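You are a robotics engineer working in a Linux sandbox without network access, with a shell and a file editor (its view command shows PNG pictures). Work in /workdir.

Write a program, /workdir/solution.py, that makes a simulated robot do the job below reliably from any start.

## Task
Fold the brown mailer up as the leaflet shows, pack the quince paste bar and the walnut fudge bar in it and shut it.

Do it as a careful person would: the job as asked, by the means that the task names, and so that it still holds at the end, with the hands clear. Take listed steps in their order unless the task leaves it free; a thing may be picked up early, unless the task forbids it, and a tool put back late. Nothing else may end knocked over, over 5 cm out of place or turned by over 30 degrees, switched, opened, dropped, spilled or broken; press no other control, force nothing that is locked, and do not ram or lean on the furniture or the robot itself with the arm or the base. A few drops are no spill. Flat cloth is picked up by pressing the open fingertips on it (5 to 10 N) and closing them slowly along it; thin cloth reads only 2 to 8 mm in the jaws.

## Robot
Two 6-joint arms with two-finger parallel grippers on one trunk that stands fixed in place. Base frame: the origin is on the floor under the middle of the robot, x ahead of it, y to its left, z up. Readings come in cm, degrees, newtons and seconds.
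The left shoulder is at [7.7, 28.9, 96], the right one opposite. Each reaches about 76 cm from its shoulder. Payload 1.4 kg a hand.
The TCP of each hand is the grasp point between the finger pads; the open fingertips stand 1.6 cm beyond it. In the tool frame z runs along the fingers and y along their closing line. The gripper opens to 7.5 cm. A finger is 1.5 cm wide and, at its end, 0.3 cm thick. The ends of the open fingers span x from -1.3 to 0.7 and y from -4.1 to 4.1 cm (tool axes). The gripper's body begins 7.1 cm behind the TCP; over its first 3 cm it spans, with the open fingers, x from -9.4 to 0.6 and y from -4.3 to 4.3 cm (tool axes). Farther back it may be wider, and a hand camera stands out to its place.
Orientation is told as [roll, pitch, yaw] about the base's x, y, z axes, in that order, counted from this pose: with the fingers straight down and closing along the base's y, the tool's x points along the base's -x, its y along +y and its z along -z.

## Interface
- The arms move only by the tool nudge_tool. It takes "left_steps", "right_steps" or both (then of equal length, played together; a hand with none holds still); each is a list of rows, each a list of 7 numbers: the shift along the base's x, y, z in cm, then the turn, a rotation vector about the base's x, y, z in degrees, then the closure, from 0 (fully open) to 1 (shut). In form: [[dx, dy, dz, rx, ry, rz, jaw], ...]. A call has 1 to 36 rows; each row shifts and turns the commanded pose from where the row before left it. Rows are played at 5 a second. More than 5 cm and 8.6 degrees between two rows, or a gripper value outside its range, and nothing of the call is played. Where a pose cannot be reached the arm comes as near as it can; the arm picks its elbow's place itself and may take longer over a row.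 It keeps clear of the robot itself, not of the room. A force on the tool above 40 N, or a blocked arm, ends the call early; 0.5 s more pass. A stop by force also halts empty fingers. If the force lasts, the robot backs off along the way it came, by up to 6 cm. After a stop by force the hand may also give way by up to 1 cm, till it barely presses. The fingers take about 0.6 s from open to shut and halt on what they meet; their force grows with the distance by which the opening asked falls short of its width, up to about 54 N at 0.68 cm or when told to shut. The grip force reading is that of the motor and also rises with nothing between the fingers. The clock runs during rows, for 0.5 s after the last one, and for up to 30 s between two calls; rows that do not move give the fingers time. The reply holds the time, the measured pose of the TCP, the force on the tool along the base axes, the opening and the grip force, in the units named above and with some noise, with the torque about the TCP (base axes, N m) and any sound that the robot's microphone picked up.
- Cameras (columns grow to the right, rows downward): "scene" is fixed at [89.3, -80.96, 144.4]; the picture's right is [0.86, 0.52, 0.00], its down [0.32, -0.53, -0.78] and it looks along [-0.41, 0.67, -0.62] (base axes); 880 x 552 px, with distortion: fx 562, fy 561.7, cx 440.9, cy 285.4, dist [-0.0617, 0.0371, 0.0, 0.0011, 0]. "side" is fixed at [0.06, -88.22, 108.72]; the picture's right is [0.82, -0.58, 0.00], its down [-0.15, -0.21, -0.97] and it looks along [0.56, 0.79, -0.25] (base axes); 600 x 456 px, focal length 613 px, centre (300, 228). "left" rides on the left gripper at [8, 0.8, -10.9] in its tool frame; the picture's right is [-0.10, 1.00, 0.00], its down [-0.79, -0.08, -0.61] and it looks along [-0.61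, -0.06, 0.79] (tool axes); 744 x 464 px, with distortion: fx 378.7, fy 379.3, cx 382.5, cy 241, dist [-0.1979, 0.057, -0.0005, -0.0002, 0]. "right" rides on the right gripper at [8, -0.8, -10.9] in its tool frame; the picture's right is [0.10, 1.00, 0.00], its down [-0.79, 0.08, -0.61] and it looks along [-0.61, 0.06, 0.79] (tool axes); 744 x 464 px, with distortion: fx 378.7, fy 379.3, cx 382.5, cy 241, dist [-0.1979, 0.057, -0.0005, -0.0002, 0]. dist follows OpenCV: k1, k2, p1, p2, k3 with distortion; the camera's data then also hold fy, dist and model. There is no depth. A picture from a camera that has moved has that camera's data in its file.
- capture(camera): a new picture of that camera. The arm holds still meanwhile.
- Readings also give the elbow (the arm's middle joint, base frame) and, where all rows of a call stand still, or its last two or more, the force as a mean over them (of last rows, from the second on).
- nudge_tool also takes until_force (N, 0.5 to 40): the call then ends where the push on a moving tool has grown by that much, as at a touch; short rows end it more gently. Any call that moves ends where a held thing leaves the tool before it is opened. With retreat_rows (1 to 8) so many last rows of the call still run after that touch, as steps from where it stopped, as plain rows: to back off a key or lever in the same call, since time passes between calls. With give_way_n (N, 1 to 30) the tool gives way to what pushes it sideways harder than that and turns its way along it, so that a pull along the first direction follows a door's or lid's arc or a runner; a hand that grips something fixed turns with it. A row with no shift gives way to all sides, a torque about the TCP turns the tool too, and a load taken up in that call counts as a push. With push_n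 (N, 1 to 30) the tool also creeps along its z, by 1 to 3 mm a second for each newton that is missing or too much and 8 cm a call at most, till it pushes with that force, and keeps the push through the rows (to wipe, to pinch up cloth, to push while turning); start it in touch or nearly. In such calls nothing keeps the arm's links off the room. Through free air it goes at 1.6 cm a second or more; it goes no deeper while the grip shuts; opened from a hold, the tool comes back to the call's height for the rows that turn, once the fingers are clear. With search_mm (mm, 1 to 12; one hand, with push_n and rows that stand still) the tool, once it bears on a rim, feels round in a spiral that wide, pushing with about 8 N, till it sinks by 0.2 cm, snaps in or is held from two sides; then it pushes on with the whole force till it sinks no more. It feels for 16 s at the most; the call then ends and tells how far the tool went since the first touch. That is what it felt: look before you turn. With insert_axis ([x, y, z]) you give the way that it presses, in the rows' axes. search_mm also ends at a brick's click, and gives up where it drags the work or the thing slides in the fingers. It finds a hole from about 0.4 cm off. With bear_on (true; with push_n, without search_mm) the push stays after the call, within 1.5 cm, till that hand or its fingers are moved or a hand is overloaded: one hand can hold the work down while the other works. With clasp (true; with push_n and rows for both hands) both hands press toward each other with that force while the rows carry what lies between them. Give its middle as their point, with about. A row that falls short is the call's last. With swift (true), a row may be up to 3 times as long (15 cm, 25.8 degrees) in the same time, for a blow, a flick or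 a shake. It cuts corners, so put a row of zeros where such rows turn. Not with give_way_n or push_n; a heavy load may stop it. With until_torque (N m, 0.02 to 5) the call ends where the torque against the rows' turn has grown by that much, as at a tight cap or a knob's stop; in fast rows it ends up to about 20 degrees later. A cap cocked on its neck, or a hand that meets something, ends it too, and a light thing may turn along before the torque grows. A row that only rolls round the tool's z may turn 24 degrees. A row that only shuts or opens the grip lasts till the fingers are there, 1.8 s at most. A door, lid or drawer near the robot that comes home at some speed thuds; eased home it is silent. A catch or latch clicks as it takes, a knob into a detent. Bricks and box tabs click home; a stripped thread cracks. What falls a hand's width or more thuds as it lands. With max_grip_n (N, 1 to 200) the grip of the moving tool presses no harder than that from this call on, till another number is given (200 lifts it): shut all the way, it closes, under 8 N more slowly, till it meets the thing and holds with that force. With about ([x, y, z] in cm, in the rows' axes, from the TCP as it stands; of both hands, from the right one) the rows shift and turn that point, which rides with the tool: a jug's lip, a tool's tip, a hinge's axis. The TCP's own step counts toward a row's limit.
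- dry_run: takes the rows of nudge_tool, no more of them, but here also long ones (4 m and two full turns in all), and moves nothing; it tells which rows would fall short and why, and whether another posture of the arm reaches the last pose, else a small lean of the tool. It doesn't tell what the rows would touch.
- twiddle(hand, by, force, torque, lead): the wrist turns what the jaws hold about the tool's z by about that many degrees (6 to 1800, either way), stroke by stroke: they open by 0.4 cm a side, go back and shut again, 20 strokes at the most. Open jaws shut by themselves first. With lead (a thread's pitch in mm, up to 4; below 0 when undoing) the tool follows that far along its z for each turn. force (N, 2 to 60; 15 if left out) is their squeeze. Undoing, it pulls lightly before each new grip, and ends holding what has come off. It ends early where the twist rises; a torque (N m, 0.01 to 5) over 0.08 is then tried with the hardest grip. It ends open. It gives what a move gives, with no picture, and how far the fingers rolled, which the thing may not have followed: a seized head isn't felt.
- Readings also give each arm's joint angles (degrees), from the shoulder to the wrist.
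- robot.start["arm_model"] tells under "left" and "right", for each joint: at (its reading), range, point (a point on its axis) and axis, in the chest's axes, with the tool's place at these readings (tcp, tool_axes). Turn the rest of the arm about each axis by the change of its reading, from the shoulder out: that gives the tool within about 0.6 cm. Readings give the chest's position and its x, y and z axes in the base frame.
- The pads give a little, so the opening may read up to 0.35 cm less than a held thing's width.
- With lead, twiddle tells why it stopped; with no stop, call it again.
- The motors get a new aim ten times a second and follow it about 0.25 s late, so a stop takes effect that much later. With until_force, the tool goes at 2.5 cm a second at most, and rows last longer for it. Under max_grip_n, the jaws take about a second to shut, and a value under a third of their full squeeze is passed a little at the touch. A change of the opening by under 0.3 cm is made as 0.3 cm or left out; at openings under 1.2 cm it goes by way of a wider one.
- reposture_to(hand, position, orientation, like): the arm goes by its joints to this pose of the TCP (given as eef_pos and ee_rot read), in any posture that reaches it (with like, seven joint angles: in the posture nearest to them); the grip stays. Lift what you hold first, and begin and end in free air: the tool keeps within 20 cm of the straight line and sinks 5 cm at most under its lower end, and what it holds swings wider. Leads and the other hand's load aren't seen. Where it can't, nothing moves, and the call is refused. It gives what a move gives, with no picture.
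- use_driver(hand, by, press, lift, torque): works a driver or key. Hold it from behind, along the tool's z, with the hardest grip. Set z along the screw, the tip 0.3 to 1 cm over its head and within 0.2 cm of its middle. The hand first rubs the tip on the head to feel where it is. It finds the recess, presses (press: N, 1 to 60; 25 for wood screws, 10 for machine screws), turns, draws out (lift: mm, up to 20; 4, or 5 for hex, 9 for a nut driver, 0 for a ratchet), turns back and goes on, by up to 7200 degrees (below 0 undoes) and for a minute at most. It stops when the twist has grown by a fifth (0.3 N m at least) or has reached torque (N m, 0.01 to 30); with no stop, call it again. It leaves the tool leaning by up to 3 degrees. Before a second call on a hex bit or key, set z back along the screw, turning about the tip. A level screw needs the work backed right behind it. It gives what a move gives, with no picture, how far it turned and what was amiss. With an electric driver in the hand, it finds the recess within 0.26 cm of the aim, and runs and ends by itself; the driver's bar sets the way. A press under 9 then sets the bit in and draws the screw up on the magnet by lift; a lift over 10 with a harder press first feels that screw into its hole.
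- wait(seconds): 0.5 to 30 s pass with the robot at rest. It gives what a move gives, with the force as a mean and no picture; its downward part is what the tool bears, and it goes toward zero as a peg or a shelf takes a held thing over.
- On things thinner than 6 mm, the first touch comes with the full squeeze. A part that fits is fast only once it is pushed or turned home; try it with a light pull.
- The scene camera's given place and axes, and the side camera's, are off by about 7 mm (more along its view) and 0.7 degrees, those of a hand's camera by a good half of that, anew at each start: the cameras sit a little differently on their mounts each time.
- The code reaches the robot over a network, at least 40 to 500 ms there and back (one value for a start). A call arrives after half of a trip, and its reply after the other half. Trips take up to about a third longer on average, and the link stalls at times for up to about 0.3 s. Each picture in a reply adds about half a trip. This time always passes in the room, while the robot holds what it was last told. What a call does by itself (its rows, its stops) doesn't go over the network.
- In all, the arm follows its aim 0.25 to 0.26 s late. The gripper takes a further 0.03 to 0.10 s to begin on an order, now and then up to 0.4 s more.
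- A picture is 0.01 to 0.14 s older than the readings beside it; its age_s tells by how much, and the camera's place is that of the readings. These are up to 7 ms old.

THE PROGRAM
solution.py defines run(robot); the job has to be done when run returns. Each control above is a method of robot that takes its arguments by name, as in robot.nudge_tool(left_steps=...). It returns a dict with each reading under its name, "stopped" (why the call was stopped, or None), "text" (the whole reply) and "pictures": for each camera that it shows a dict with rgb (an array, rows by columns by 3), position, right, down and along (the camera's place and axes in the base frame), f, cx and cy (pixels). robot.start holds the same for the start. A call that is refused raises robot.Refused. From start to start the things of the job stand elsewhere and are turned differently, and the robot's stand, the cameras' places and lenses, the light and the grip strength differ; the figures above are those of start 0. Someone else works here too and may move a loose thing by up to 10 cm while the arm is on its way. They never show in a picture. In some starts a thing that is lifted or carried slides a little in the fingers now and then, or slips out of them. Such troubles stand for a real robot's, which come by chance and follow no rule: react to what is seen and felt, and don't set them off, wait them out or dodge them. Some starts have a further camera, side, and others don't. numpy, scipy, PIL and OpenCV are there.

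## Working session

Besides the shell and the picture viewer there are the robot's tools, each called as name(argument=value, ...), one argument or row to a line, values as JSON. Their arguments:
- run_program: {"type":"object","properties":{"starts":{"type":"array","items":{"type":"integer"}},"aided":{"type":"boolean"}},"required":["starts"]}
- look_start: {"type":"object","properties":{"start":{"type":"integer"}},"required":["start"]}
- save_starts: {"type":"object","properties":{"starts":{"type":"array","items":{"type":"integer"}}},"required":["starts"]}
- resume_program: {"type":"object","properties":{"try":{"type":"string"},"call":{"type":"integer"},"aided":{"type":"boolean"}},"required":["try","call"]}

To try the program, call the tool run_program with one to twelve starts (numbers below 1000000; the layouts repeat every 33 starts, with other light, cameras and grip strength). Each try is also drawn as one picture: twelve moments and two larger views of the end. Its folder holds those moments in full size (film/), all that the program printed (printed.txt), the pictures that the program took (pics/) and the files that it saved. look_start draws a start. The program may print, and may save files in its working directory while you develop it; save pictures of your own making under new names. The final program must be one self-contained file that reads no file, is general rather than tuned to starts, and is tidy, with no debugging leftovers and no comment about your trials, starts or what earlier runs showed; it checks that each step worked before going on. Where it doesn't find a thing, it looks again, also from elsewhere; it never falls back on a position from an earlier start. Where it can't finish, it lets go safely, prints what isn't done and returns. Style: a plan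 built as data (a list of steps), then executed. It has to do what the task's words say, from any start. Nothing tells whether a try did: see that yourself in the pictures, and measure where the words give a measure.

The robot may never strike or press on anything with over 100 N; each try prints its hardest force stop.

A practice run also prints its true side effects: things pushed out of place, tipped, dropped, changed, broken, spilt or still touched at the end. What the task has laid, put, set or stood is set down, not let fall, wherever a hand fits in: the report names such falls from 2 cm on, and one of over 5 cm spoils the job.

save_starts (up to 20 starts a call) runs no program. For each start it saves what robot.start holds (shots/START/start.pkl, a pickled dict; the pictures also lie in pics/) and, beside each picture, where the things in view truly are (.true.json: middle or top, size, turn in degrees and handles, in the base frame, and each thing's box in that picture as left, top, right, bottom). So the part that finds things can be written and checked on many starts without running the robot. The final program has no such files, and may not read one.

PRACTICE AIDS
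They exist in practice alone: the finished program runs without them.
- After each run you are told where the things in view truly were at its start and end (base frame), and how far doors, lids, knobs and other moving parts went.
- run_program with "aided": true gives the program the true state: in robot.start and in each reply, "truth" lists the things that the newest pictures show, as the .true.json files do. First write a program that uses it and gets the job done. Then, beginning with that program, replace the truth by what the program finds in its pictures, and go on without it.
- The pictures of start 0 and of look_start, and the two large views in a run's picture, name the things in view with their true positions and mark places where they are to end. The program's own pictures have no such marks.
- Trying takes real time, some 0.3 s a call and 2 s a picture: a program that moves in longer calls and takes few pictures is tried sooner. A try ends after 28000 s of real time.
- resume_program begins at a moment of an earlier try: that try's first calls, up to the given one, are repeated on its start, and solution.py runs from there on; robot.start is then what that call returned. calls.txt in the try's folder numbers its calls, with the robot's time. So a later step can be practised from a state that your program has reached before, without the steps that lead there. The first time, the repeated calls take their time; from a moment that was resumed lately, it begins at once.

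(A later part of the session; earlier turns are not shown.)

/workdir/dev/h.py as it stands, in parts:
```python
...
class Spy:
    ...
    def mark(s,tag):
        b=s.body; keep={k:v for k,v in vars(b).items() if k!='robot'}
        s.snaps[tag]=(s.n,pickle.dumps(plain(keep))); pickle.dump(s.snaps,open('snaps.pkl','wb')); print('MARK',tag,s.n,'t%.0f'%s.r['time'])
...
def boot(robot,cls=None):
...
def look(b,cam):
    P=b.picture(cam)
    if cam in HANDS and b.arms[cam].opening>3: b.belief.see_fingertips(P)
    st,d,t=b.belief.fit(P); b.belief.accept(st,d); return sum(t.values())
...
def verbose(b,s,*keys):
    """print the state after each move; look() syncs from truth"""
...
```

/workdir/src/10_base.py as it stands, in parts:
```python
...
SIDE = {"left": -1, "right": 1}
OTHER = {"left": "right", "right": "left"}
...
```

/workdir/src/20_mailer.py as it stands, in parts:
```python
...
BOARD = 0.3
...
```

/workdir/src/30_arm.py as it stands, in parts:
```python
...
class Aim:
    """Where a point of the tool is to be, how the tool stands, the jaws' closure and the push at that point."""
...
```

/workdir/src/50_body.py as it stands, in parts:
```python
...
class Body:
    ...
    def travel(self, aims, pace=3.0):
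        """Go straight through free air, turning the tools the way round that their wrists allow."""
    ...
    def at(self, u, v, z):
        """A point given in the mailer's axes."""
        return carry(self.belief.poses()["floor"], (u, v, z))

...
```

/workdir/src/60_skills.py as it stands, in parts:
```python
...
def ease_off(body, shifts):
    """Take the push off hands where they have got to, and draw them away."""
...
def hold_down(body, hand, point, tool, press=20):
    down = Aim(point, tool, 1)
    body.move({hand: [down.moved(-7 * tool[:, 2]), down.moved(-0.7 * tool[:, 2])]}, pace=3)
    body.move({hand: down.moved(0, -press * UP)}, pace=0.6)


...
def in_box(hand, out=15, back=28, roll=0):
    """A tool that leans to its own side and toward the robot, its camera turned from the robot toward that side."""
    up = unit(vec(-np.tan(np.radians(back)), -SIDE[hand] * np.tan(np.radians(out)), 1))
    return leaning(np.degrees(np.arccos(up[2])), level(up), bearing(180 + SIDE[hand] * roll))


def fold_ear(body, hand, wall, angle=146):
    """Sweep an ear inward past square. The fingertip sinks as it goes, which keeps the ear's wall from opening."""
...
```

```bash
cd /workdir && sed -n 58,102p dev/h.py; cat dev/go.sh dev/e8.py dev/dry.py dev/clr.py dev/off.py | cut -c1-260
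```

```text
    st,d,t=b.belief.fit(P); b.belief.accept(st,d); return sum(t.values())
def calibrate(b,s):
    m=s.T['brown mailer']; b.belief.reset(Belief.PLACE,[*m['centre'][:2],m['yaw']],[.5,.5,1])
    home={h:Aim(vec(30,-SIDE[h]*36,97),FINGERS_DOWN,0) for h in HANDS}
    b.move(home,pace=4); o=[look(b,'scene')]
    c=b.at(0,6,0); c=vec(np.clip(c[0],38,46),np.clip(c[1],-4,4),TABLE)
    for dx,dy,z,lean,tw,cam in((-4,15,14,5,0,0),(-2,12,10,40,90,0),(2,14,9,30,160,-20),(0,16,15,15,90,80),(-3,13,9,35,100,70)):
        aims={}
        for h in HANDS:
            g=-SIDE[h]; aims[h]=Aim(c+vec(dx,g*dy,z),leaning(lean,bearing(g*tw),bearing(g*(180-cam))),0)
        b.move(aims,pace=3,rest=2); o+=[look(b,h) for h in HANDS]
    print('cal',' '.join('%d/%d'%(x[1],x[0]) for x in o),b.belief.place,s.M())
def sync(b,s):
    """belief <- truth, keeping the gauge offset found at calibration"""
    m=s.T['brown mailer']; b.belief.state[Belief.PLACE]=np.r_[m['centre'][:2],m['yaw']]+b.gauge
    for c in CREASES:
        t=s.T.get('brown mailer '+c.replace('wing','lid wing'))
        if t: b.belief.state[b.belief.index(c)]=t['now']
def verbose(b,s,*keys):
    """print the state after each move; look() syncs from truth"""
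    b.keys=list(keys); move=b.move
    last={}
    def changed():
        o=[]
        for w in s.ang(' ' if False else '').split():
            k,v=w.rstrip('?').split('='); v=float(v)
            if abs(v-last.get(k,0))>=1.5: o.append('%s=%.0f'%(k,v)); last[k]=v
        m=s.T['brown mailer']; p=np.r_[m['centre'],m['yaw']/5,m['tilt']/5]
        if abs(p-last.get('M',0)).max()>.25: o.append(s.M()); last['M']=p
        return ' '.join(o)
    trace=b.trace; want=[]
    def tr(routes,*a,**k):
        want[:]=[dict(zip(routes,x)) for x in zip(*routes.values())]; trace(routes,*a,**k)
    b.trace=tr
    def mv(routes,*a,**k):
        move(routes,*a,**k); o=[]; W=want.pop(0) if want else None
        for h in routes:
            A=b.arms[h]; p=b.local(A.tip(A.aim.at)); e=p-b.local((W[h] if W else A.aim).point); F=turn(-UP*b.belief.place[2])@A.force
            if np.linalg.norm(e)>1.2 or (A.aim.force.any() and A.aim.force[2]>-19) or np.linalg.norm(F)>6 and not A.aim.force.any():
                o.append('%s(%.1f %.1f %.1f)e(%.1f %.1f %.1f)F(%.0f %.0f %.0f)'%(h[0],*p,*e,*F))
        c=changed()
        if b.keys!=['quiet'] and (o or c): print(s.n,' '.join(o),c)
    def lk(*a,**k):
        b.picture('scene'); sync(b,s); print('look',s.M(),s.ang())
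    b.move,b.look=mv,lk
#!/bin/bash
# go.sh EXPERIMENT [RUN TAG | -] [dry starts]: build solution.py and dry-run it
cd /workdir; e=$1
if [ "$2" == "-" ]; then echo > dev/cmd.py; shift 2; else python3 dev/snap.py $2 $3 || exit; shift 3; fi
dev/mk.sh src/*.py dev/h.py dev/cmd.py dev/$e.py && python3 dev/dry.py "$@"

def shove(b,hand,a,z):
    R=in_box(hand,15,15); b.travel({hand:Aim(vec(*a,82),R,1)}); b.move({hand:[Aim(vec(*a,74.9),R,1),Aim(vec(*z,74.9),R,1),Aim(vec(*z,82),R,1)]},pace=1.5)
def run(robot):
    s,b=boot(robot); verbose(b,s)
    q=s.T['quince paste bar']['centre']; shove(b,'left',(q[0],15),(q[0],40)); b.look(); s.mark('A')
    raise_front_wall(b); s.mark('front')
    raise_back_wall(b); b.look(); s.mark('back')
    squeeze_walls(b); b.look(); s.mark('walls')
    b.move({'left':Aim(vec(34,28,88),in_box('left'),1)})
    turn_by_front_wall(b,'right',vec(41,0,-90)); b.look()
    turn_by_front_wall(b,'right',vec(41,0,-90)); b.look(); s.mark('B')
#!/usr/bin/env python3
"""dry.py [start] : run solution.py on a kinematic fake (python errors, unreachable aims)"""
import sys,pickle,glob,json,os,io,contextlib,traceback
os.makedirs('/tmp/dry',exist_ok=True); os.chdir('/tmp/dry')
G={'__name__':'sol','DRY':True}; exec(compile(open('/workdir/solution.py').read(),'solution.py','exec'),G)
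class Fake:
    def __init__(s,k):
        s.start=pickle.load(open(f'/workdir/shots/{k}/start.pkl','rb')); s.rows=0
        T={}
        for f in glob.glob(f'/workdir/shots/{k}/pics/*.true.json'):
            d=json.load(open(f))
            for t in (d if isinstance(d,list) else d.get('things',d)): T[t['name']]=t
        s.start['truth']=list(T.values())
    def capture(s,camera): return {'pictures':s.start['pictures']}
    def __getattr__(s,n): return lambda **k:{'stopped':None}
def play(b,arms,commands,**o):
    F.rows+=len(commands)
    for a,(c,j) in zip(arms,commands[-1]):
        a.command=a.chain(c)[0]; a.asked=c; a.jaw=j; a.joints=a.goal; a.reading=a.chain(a.goal)[0]; a.opening=7.5*(1-j)
G['Body'].play=play; G['Body'].read=lambda b,r:None; G['sync']=lambda b,s:None
for k in (sys.argv[1:] or ['22']):
    F=Fake(int(k)); out=io.StringIO()
    try:
        with contextlib.redirect_stdout(out): G['run'](F)
        print(k,'dry ok',F.rows//5,'s', [l for l in out.getvalue().splitlines() if 'cannot' in l or 'TROUBLE' in l][:3])
    except Exception: print(k,'\n'.join(out.getvalue().splitlines()[-2:])); print(''.join(traceback.format_exc().splitlines(1)[-14:]))
exec(open('/workdir/dev/off.py').read())
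from scipy.spatial import ConvexHull
from functools import lru_cache
def blk(xs,ys,zs): return np.array([(x,y,z) for x in xs for y in ys for z in zs],float)
@lru_cache(None)
def hulls(opening):
    parts=hand_parts(opening)+[blk((0,9.5),(-1,1),(-10,-13)),blk((6.5,10),(-2.2,2.2),(-9.5,-13.5)),blk((0,-12),(-4.5,4.5),(-17,-27))]
    pts=[]
    for p in parts:
        sh=np.linspace(0,1,5)[:,None,None,None]; pts.append((p[:,None]*sh+p*(1-sh)).reshape(-1,3))
    return [ConvexHull(p).equations for p in parts],np.unique(np.vstack(pts).round(1),axis=0)
SURF={}
for n,p in PANELS.items():
    poly=p.rim[:,:2].astype(np.float32); lo,hi=poly.min(0),poly.max(0)
    g=[(x,y,.15) for x in np.arange(lo[0],hi[0],.8) for y in np.arange(lo[1],hi[1],.8) if cv2.pointPolygonTest(poly,(float(x),float(y)),False)>0]
    SURF[n]=np.vstack([p.rim]+([np.array(g)] if g else []))
def dist(T,opening,pts):
    q=carry(np.linalg.inv(T),pts)
    return np.min([(q@e[:,:3].T+e[:,3]).max(1) for e in hulls(opening)[0]],0)
def scene(b,angles):
    P=panel_poses(b.belief.place,[angles.get(c,b.belief.angle(c)) for c in CREASES])
    return {n:carry(P[n],SURF[n]) for n in PANELS}
def clear(aim,S,skip=(),other=None):
    T=aim.pose(); op=round(7.5*(1-aim.jaw),1); o={}
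    for n,p in S.items():
        if n not in skip and p[:,2].max()>74.6: o[n]=dist(T,op,p).min()-.15
    w=carry(T,hulls(op)[1]); far=np.linalg.norm(w-aim.point,axis=1)>3+op; o['table']=w[far,2].min()-74.3
    o['robot']=np.maximum(w[:,0]-13,w[:,2]-89).min()-2
    if other is not None: o['hand']=dist(other.pose(),round(7.5*(1-other.jaw),1),w).min()-1.5
    return o
def worst(o): k=min(o,key=o.get); return k,round(float(o[k]),1)
def reach(b,h,aims):
    a=b.arms[h]; j=a.solve(Aim(vec(35,-SIDE[h]*20,85),FINGERS_DOWN,1).pose(),a.joints)[0]; m=99
    for aim in aims:
        j,miss=a.solve(aim.pose(),j)
        if miss>.1: return -1
        m=min(m,(j-a.limits[0]).min(),(a.limits[1]-j).min())
    return m
def tool3(h,out,back,roll):
    """lean outward by out, toward the robot by back; roll: camera from toward-robot (0) to outward (90)"""
    g=-SIDE[h]; d=vec(-np.tan(np.radians(back)),g*np.tan(np.radians(out)),1)
    return leaning(np.degrees(np.arccos(unit(d)[2])),level(d)+1e-9,bearing(180-g*roll))
import pickle,glob
exec(''.join(open(f).read() for f in sorted(glob.glob('/workdir/src/*.py'))))
np.set_printoptions(precision=2, suppress=True, linewidth=200)
class Fake:
    def __init__(s,k=22): s.start=pickle.load(open(f'/workdir/shots/{k}/start.pkl','rb'))
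```

```bash
cd /workdir && ls runs | tail -3 && ls runs/032_start22 runs/032_start22/pics | head -50 && cat dev/snap.py dev/mk.sh dev/show.py | cut -c1-250
```

```text
030_start22
031_start22
032_start22
runs/032_start22:
calls.txt
film
film.png
pics
printed.txt
snaps.pkl
solution.py

runs/032_start22/pics:
034_scene.json
034_scene.png
038_scene.json
038_scene.png
047_scene.json
047_scene.png
075_scene.json
075_scene.png
096_scene.json
096_scene.png
099_scene.json
099_scene.png
112_scene.json
112_scene.png
115_scene.json
115_scene.png
126_scene.json
126_scene.png
135_scene.json
135_scene.png
#!/usr/bin/env python3
"""snap.py RUN TAG -> dev/cmd.py with SNAP; prints the call to resume from"""
import sys,glob,pickle,base64,zlib
run=glob.glob(f'/workdir/runs/{int(sys.argv[1]):03d}_*')[0]
s=pickle.load(open(run+'/snaps.pkl','rb'))[sys.argv[2]]
open('/workdir/dev/cmd.py','w').write('\nSNAP=%r\n'%base64.b64encode(zlib.compress(pickle.dumps(s))).decode()); print(run.split('/')[-1],s[0])
#!/bin/bash
cd /workdir; cat "$@" > solution.py; python3 -m py_compile solution.py
#!/usr/bin/env python3
"""show.py RUN [glob] [cols] [scale] [first last] -> view/s.jpg"""
import sys,glob,cv2,numpy as np,os
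run=glob.glob(f'/workdir/runs/{int(sys.argv[1]):03d}_*')[0]
pats=(sys.argv[2] if len(sys.argv)>2 else '*').split(',')
cols=int(sys.argv[3]) if len(sys.argv)>3 else 3
W=int(sys.argv[4]) if len(sys.argv)>4 else 600
fs=sorted({f for p in pats for f in glob.glob(f'{run}/pics/{p}.png')+glob.glob(f'{run}/{p}.png')+glob.glob(f'{run}/{p}.jpg') if 'film.png' not in f})
if len(sys.argv)>6:
    fs=[f for f in fs if int(sys.argv[5])<=int(os.path.basename(f).split('_')[0])<=int(sys.argv[6])]
else: fs=[f for f in fs if not os.path.basename(f).startswith('000')]
H=int(W*.627); ims=[]
for f in fs:
    im=cv2.imread(f); k=min(W/im.shape[1],H/im.shape[0]); im=cv2.resize(im,None,fx=k,fy=k,interpolation=cv2.INTER_AREA)[:H,:W]
    c=np.zeros((H,W,3),np.uint8); c[:im.shape[0],:im.shape[1]]=im
    cv2.putText(c,os.path.basename(f)[:-4],(5,18),0,.55,(0,255,0),2); ims.append(c)
while len(ims)%cols: ims.append(ims[0]*0)
cv2.imwrite('/workdir/view/s.jpg',np.vstack([np.hstack(ims[i:i+cols]) for i in range(0,len(ims),cols)]),[1,88]); print(len(fs))
```

```bash
cd /workdir && python3 dev/show.py 32 '099*,135*' 2 880
```

```text
2
```

View /workdir/view/s.jpg

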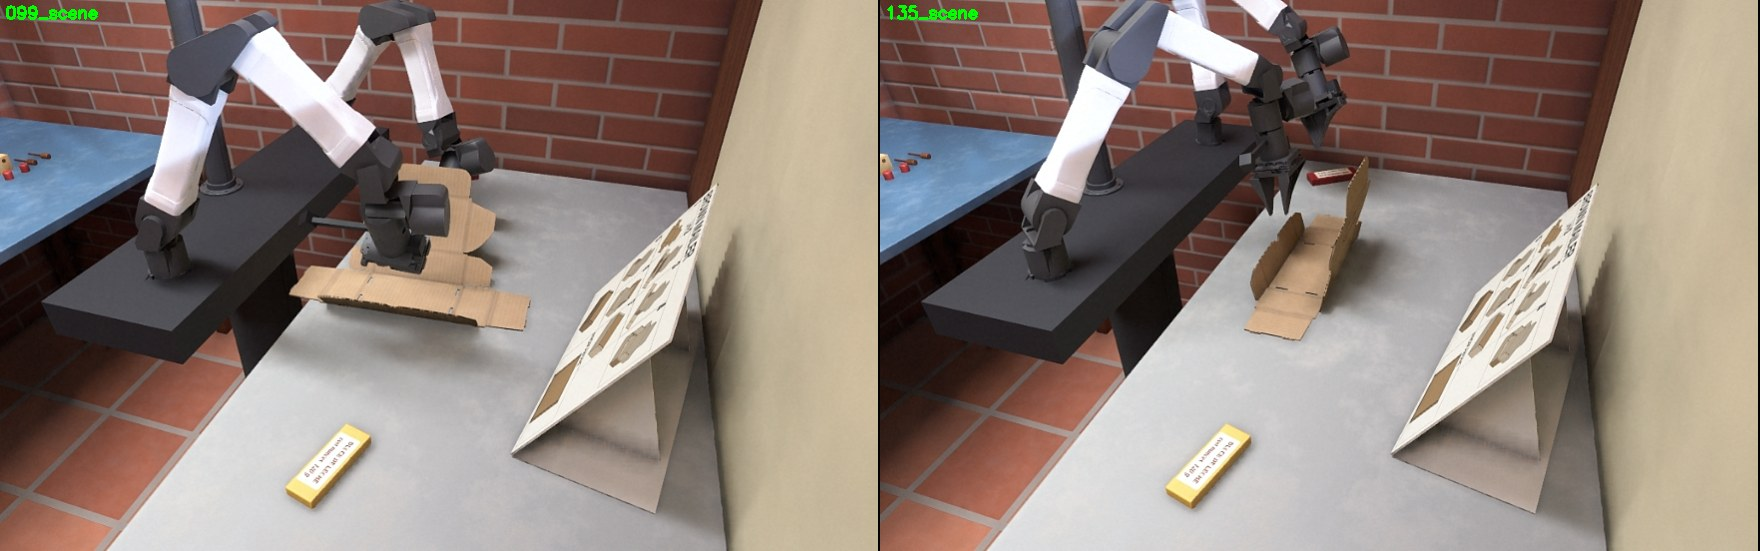

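```bash
cd /workdir && cat > dev/e9.py <<'EOF'

def run(robot):
    s,b=boot(robot); verbose(b,s); b.look()
    for hand in ('left','right'):
        o=OTHER[hand]
        b.travel({hand:Aim(b.at(SIDE[hand]*20,0,13),in_box(hand,30,5,-72),1), o:Aim(b.at(-SIDE[hand]*7,-4,13),in_box(o),1)})
        hold_down(b,o,b.at(-SIDE[hand]*4,-0.3,BOARD),in_box(o))
        fold_ear(b,hand,'front'); b.look()
        fold_ear(b,hand,'back'); b.look()
        ease_off(b,{o:-11*in_box(o)[:,2]}); s.mark('ears'+hand)
EOF
dev/go.sh e9 32 B
```

```text
032_start22 108
22 dry ok 76 s []
```

resume_program(
  try="032_start22",
  call=108,
  aided=true,
)

```text
start 22: the program ran to its end; ended at 348 s after 69 calls; force stops 0; side effects: none; picture: runs/033_start22/film.png
truly, at the start (base frame, cm): brown mailer middle [42.1, -17.7, 74.1], turned 6.0 degrees; quince paste bar middle [35.1, 20.1, 74.9], turned -131.0 degrees; brown mailer inside top [42.0, -17.3, 74.3], turned 6.0 degrees; walnut fudge bar middle [43.0, -50.0, 74.8], turned -104.0 degrees; brown mailer left lid wing middle [30.0, -1.5, 74.1], turned to 0.0 degrees (shut 90.0, open 0.0); brown mailer tuck flap middle [39.6, 7.6, 74.1], turned to -0.0 degrees (shut 90.0, open 0.0); brown mailer left back ear middle [29.8, -10.3, 74.1], turned to 0.0 degrees (shut 90.0, open 0.0); brown mailer lid middle [40.4, -0.5, 74.1], turned to -0.0 degrees (shut 90.0, open 0.0); brown mailer back wall middle [41.2, -9.0, 74.1], turned to -0.0 degrees (shut 90.0, open 0.0); brown mailer left outer wall middle [29.7, -18.9, 74.1], turned to -0.0 degrees (shut 90.0, open 0.0); brown mailer left wall top middle [26.4, -19.2, 74.1], turned to -0.0 degrees (shut 90.0, open 0.0); brown mailer left inner wall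 middle [23.1, -19.6, 74.1], turned to -0.0 degrees (shut 90.0, open 0.0); brown mailer right lid wing middle [50.8, 0.5, 74.1], turned to 0.0 degrees (shut 90.0, open 0.0); brown mailer right back ear middle [52.7, -8.1, 74.1], turned to 0.0 degrees (shut 90.0, open 0.0); brown mailer left front ear middle [31.5, -27.3, 74.1], turned to -0.0 degrees (shut 90.0, open 0.0); brown mailer front wall middle [42.9, -26.3, 74.1], turned to 0.0 degrees (shut 90.0, open 0.0)
truly, at the end (base frame, cm): brown mailer middle [42.8, -0.7, 74.1], turned -99.0 degrees; quince paste bar middle [33.9, 42.3, 74.9], turned -144.0 degrees; brown mailer inside top [43.2, -0.8, 74.3], turned -99.0 degrees; walnut fudge bar middle [43.0, -50.0, 74.8], turned -104.0 degrees; brown mailer right inner wall middle [39.7, -19.6, 74.3], turned to 0.0 degrees (shut 90.0, open 0.0); brown mailer right wall top middle [40.2, -16.3, 74.2], turned to 0.0 degrees (shut 90.0, open 0.0); brown mailer right outer wall middle [40.8, -12.9, 74.2], turned to 0.7 degrees (shut 90.0, open 0.0); brown mailer right back ear middle [45.3, -10.5, 77.6], turned to 84.2 degrees (shut 90.0, open 0.0); brown mailer front wall middle [36.3, 0.4, 77.0], turned to 72.3 degrees (shut 90.0, open 0.0); brown mailer left front ear middle [38.6, 11.6, 77.1], turned to 10.0 degrees (shut 90.0, open 0.0); brown mailer right lid wing middle [49.9, -12.5, 85.3], turned to 0.0 degrees (shut 90.0, open 0.0); brown mailer right front ear middle [37.2, -9.1, 77.7], turned to 86.0 degrees (shut 90.0, open 0.0); brown mailer left back ear middle [48.3, 7.8, 77.6], turned to 83.8 degrees (shut 90.0, open 0.0); brown mailer left outer wall middle [44.8, 11.5, 74.2], turned to 0.0 degrees (shut 90.0, open 0.0); brown mailer left lid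 wing middle [53.3, 8.2, 85.3], turned to 0.1 degrees (shut 90.0, open 0.0); brown mailer left wall top middle [45.3, 14.9, 74.2], turned to 1.3 degrees (shut 90.0, open 0.0)
truly, parts that move: brown mailer left lid wing turns from 90 (shut) to 0 (open) degrees: 0 at the start, 0 to 0.1 on the way, 0.1 at the end; brown mailer tuck flap turns from 90 (shut) to 0 (open) degrees: -0 at the start, -0 to 29.3 on the way, 10.9 at the end; brown mailer left back ear turns from 90 (shut) to 0 (open) degrees: 0 at the start, -18.2 to 148.8 on the way, 83.8 at the end; brown mailer lid turns from 90 (shut) to 0 (open) degrees: -0 at the start, -11.5 to 9.8 on the way, -0.3 at the end; brown mailer back wall turns from 90 (shut) to 0 (open) degrees: -0 at the start, -0 to 144.5 on the way, 73.7 at the end; brown mailer left outer wall turns from 90 (shut) to 0 (open) degrees: -0 at the start, -1.6 to 0.2 on the way, 0 at the end; brown mailer left wall top turns from 90 (shut) to 0 (open) degrees: -0 at the start, -0 to 1.4 on the way, 1.3 at the end; brown mailer left inner wall turns from 90 (shut) to 0 (open) degrees: -0 at the start, -0 to -0 on the way, -0 at the end
 -0.1)F(-10 -8 6) fwall=101 Lfear=18 Lout=-2
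120 l(-5.8 -4.1 2.0)e(0.3 -0.4 -0.2)F(-6 -4 4) 
121 l(-5.9 -4.1 2.0)e(0.3 -0.4 -0.2)F(-2 -3 1) 
122 l(-6.0 -4.1 2.0)e(0.2 -0.4 -0.2)F(-1 -2 -1) 
123 l(-6.1 -4.0 2.0)e(0.1 -0.4 -0.2)F(-2 -2 -2) M(42.8,-0.7,74.2 y-99 t0)
125  fwall=82 Lfear=11 Lout=-0
126  fwall=79
look M(42.8,-0.7,74.1 y-99 t0) bwall=78 fwall=79 Lbear=-5? Lfear=10 Rbear=-5 tuck=11?
129 l(-12.6 6.3 3.5)e(0.1 0.2 -0.1)F(-0 3 -1) bwall=92 Lbear=11
130 l(-11.9 4.3 3.9)e(0.2 -0.1 -0.1)F(-1 3 -2) Lbear=37
131 l(-10.9 3.2 4.0)e(-0.2 0.2 -0.0)F(-1 3 -0) Lbear=63
132 l(-8.8 1.7 3.2)e(0.3 -0.8 -0.3)F(-1 1 -1) bwall=80 Lbear=102
133 l(-7.8 3.1 3.2)e(-0.0 0.5 0.2)F(-1 -2 1) bwall=74 Lbear=121
134 l(-6.9 3.4 2.6)e(-0.1 0.4 0.1)F(-1 -2 1) Lbear=137
135 l(-6.4 3.8 2.1)e(-0.3 0.2 -0.0)F(-2 -3 1) Lbear=147
136 l(-6.1 3.7 2.1)e(0.0 0.1 -0.1)F(-1 0 0) Lbear=149
137 l(-6.2 3.3 1.7)e(-0.0 -0.3 -0.4)F(-1 1 1) Lbear=144
138 l(-6.2 3.5 2.0)e(-0.0 -0.1 -0.1)F(0 -1 -1) Lbear=146
140  Lbear=84
look M(42.8,-0.7,74.1 y-99 t0) bwall=73 fwall=79 Lbear=84 Lfear=10 Rbear=-5 tuck=11?
MARK earsleft 143 t287
148 r(12.8 -6.2 3.6)e(0.1 -0.1 -0.0)F(-0 -2 1) fwall=83 Rfear=13
149 r(12.3 -4.6 3.8)e(0.2 -0.3 -0.2)F(1 -3 0) fwall=85 Rfear=32
150 r(10.5 -2.9 4.2)e(-0.1 0.1 0.2)F(2 -2 0) Rfear=74
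151 r(8.8 -2.1 3.5)e(-0.3 0.4 0.0)F(1 -1 0) fwall=77 Rfear=101
152 r(7.9 -3.0 2.7)e(0.1 -0.4 -0.3)F(1 2 1) fwall=74 Rfear=119
153 r(6.9 -3.4 2.4)e(0.1 -0.4 -0.1)F(1 0 1) Rfear=136
154 r(6.3 -4.1 1.8)e(0.2 -0.5 -0.3)F(1 -0 1) Rfear=153
155 r(6.4 -4.1 1.8)e(0.2 -0.5 -0.3)F(1 -1 2) fwall=72
156 r(6.3 -3.8 2.0)e(0.1 -0.2 -0.1)F(1 -1 1) Rfear=150
157 r(6.2 -3.6 2.1)e(0.0 -0.1 -0.0)F(2 -0 2) Rfear=148
159  Rfear=86
look M(42.8,-0.7,74.1 y-99 t0) bwall=73 fwall=72 Lbear=84 Lfear=10 Rbear=-5 Rfear=86 tuck=11?
163 r(12.7 6.5 3.5)e(-0.0 0.1 -0.1)F(-0 3 -1) bwall=86 Rbear=8
164 r(12.2 4.5 3.8)e(0.1 -0.2 -0.3)F(1 3 -2) bwall=92 Rbear=27
165 r(10.7 4.0 4.6)e(0.0 0.6 0.4)F(1 2 -1) Rbear=56
166 r(9.1 2.1 3.3)e(0.0 -0.8 -0.5)F(0 1 0) bwall=81 Rbear=97
167 r(7.7 3.1 3.6)e(-0.1 0.2 0.3)F(2 -2 1) bwall=76 Rbear=121
168 r(6.7 3.8 2.9)e(-0.1 0.5 0.1)F(1 -2 1) Rbear=140
169 r(6.4 4.0 2.3)e(0.3 0.2 -0.0)F(2 -2 1) bwall=74 Rbear=150
170 r(6.1 4.0 2.3)e(-0.0 0.3 0.0)F(0 -0 2) Rbear=152
171 r(6.2 3.7 2.1)e(0.0 -0.1 -0.2)F(1 0 -1) Rbear=147
172 r(6.2 3.6 2.0)e(0.1 -0.2 -0.3)F(1 -1 -1) Rbear=145
174  Rbear=84
look M(42.8,-0.7,74.1 y-99 t0) bwall=74 fwall=72 Lbear=84 Lfear=10 Rbear=84 Rfear=86 tuck=11?
MARK earsright 177 t348
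```

```bash
cd /workdir && head -16 runs/033_start22/printed.txt; python3 dev/show.py 33 '*scene' 3 600; ls runs/033_start22/pics
```

```text
look M(41.1,0.1,74.1 y-90 t0) bwall=79 fwall=76 Rbear=-5 tuck=11
110  bwall=79 fwall=76 Lbear=-5 Rbear=-5 tuck=11 M(41.1,0.1,74.1 y-90 t0)
114 l(-12.5 -6.4 3.6)e(0.2 -0.2 -0.0)F(2 -2 1) fwall=81 Lfear=12
115 l(-12.2 -4.9 3.8)e(-0.1 -0.5 -0.3)F(-1 -3 -0) fwall=93 Lfear=23
116 l(-11.2 -5.1 3.5)e(-0.6 -2.0 -0.6)F(-5 -5 2) fwall=96
117 l(-9.7 -4.4 2.9)e(-0.6 -1.8 -0.8)F(-3 -5 2) Lfear=20 M(41.8,-0.2,74.1 y-94 t0)
118 l(-8.3 -3.5 2.7)e(-0.5 -0.7 -0.4)F(-6 -6 3) fwall=99 M(42.5,-0.6,74.2 y-98 t0)
119 l(-7.6 -3.6 2.5)e(-0.8 -0.4 -0.1)F(-10 -8 6) fwall=101 Lfear=18 Lout=-2
120 l(-5.8 -4.1 2.0)e(0.3 -0.4 -0.2)F(-6 -4 4) 
121 l(-5.9 -4.1 2.0)e(0.3 -0.4 -0.2)F(-2 -3 1) 
122 l(-6.0 -4.1 2.0)e(0.2 -0.4 -0.2)F(-1 -2 -1) 
123 l(-6.1 -4.0 2.0)e(0.1 -0.4 -0.2)F(-2 -2 -2) M(42.8,-0.7,74.2 y-99 t0)
125  fwall=82 Lfear=11 Lout=-0
126  fwall=79
look M(42.8,-0.7,74.1 y-99 t0) bwall=78 fwall=79 Lbear=-5? Lfear=10 Rbear=-5 tuck=11?
129 l(-12.6 6.3 3.5)e(0.1 0.2 -0.1)F(-0 3 -1) bwall=92 Lbear=11
10
138_scene.json
138_scene.png
139_scene.json
139_scene.png
156_scene.json
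156_scene.png
159_scene.json
159_scene.png
172_scene.json
172_scene.png
175_scene.json
175_scene.png
192_scene.json
192_scene.png
195_scene.json
195_scene.png
208_scene.json
208_scene.png
211_scene.json
211_scene.png
```

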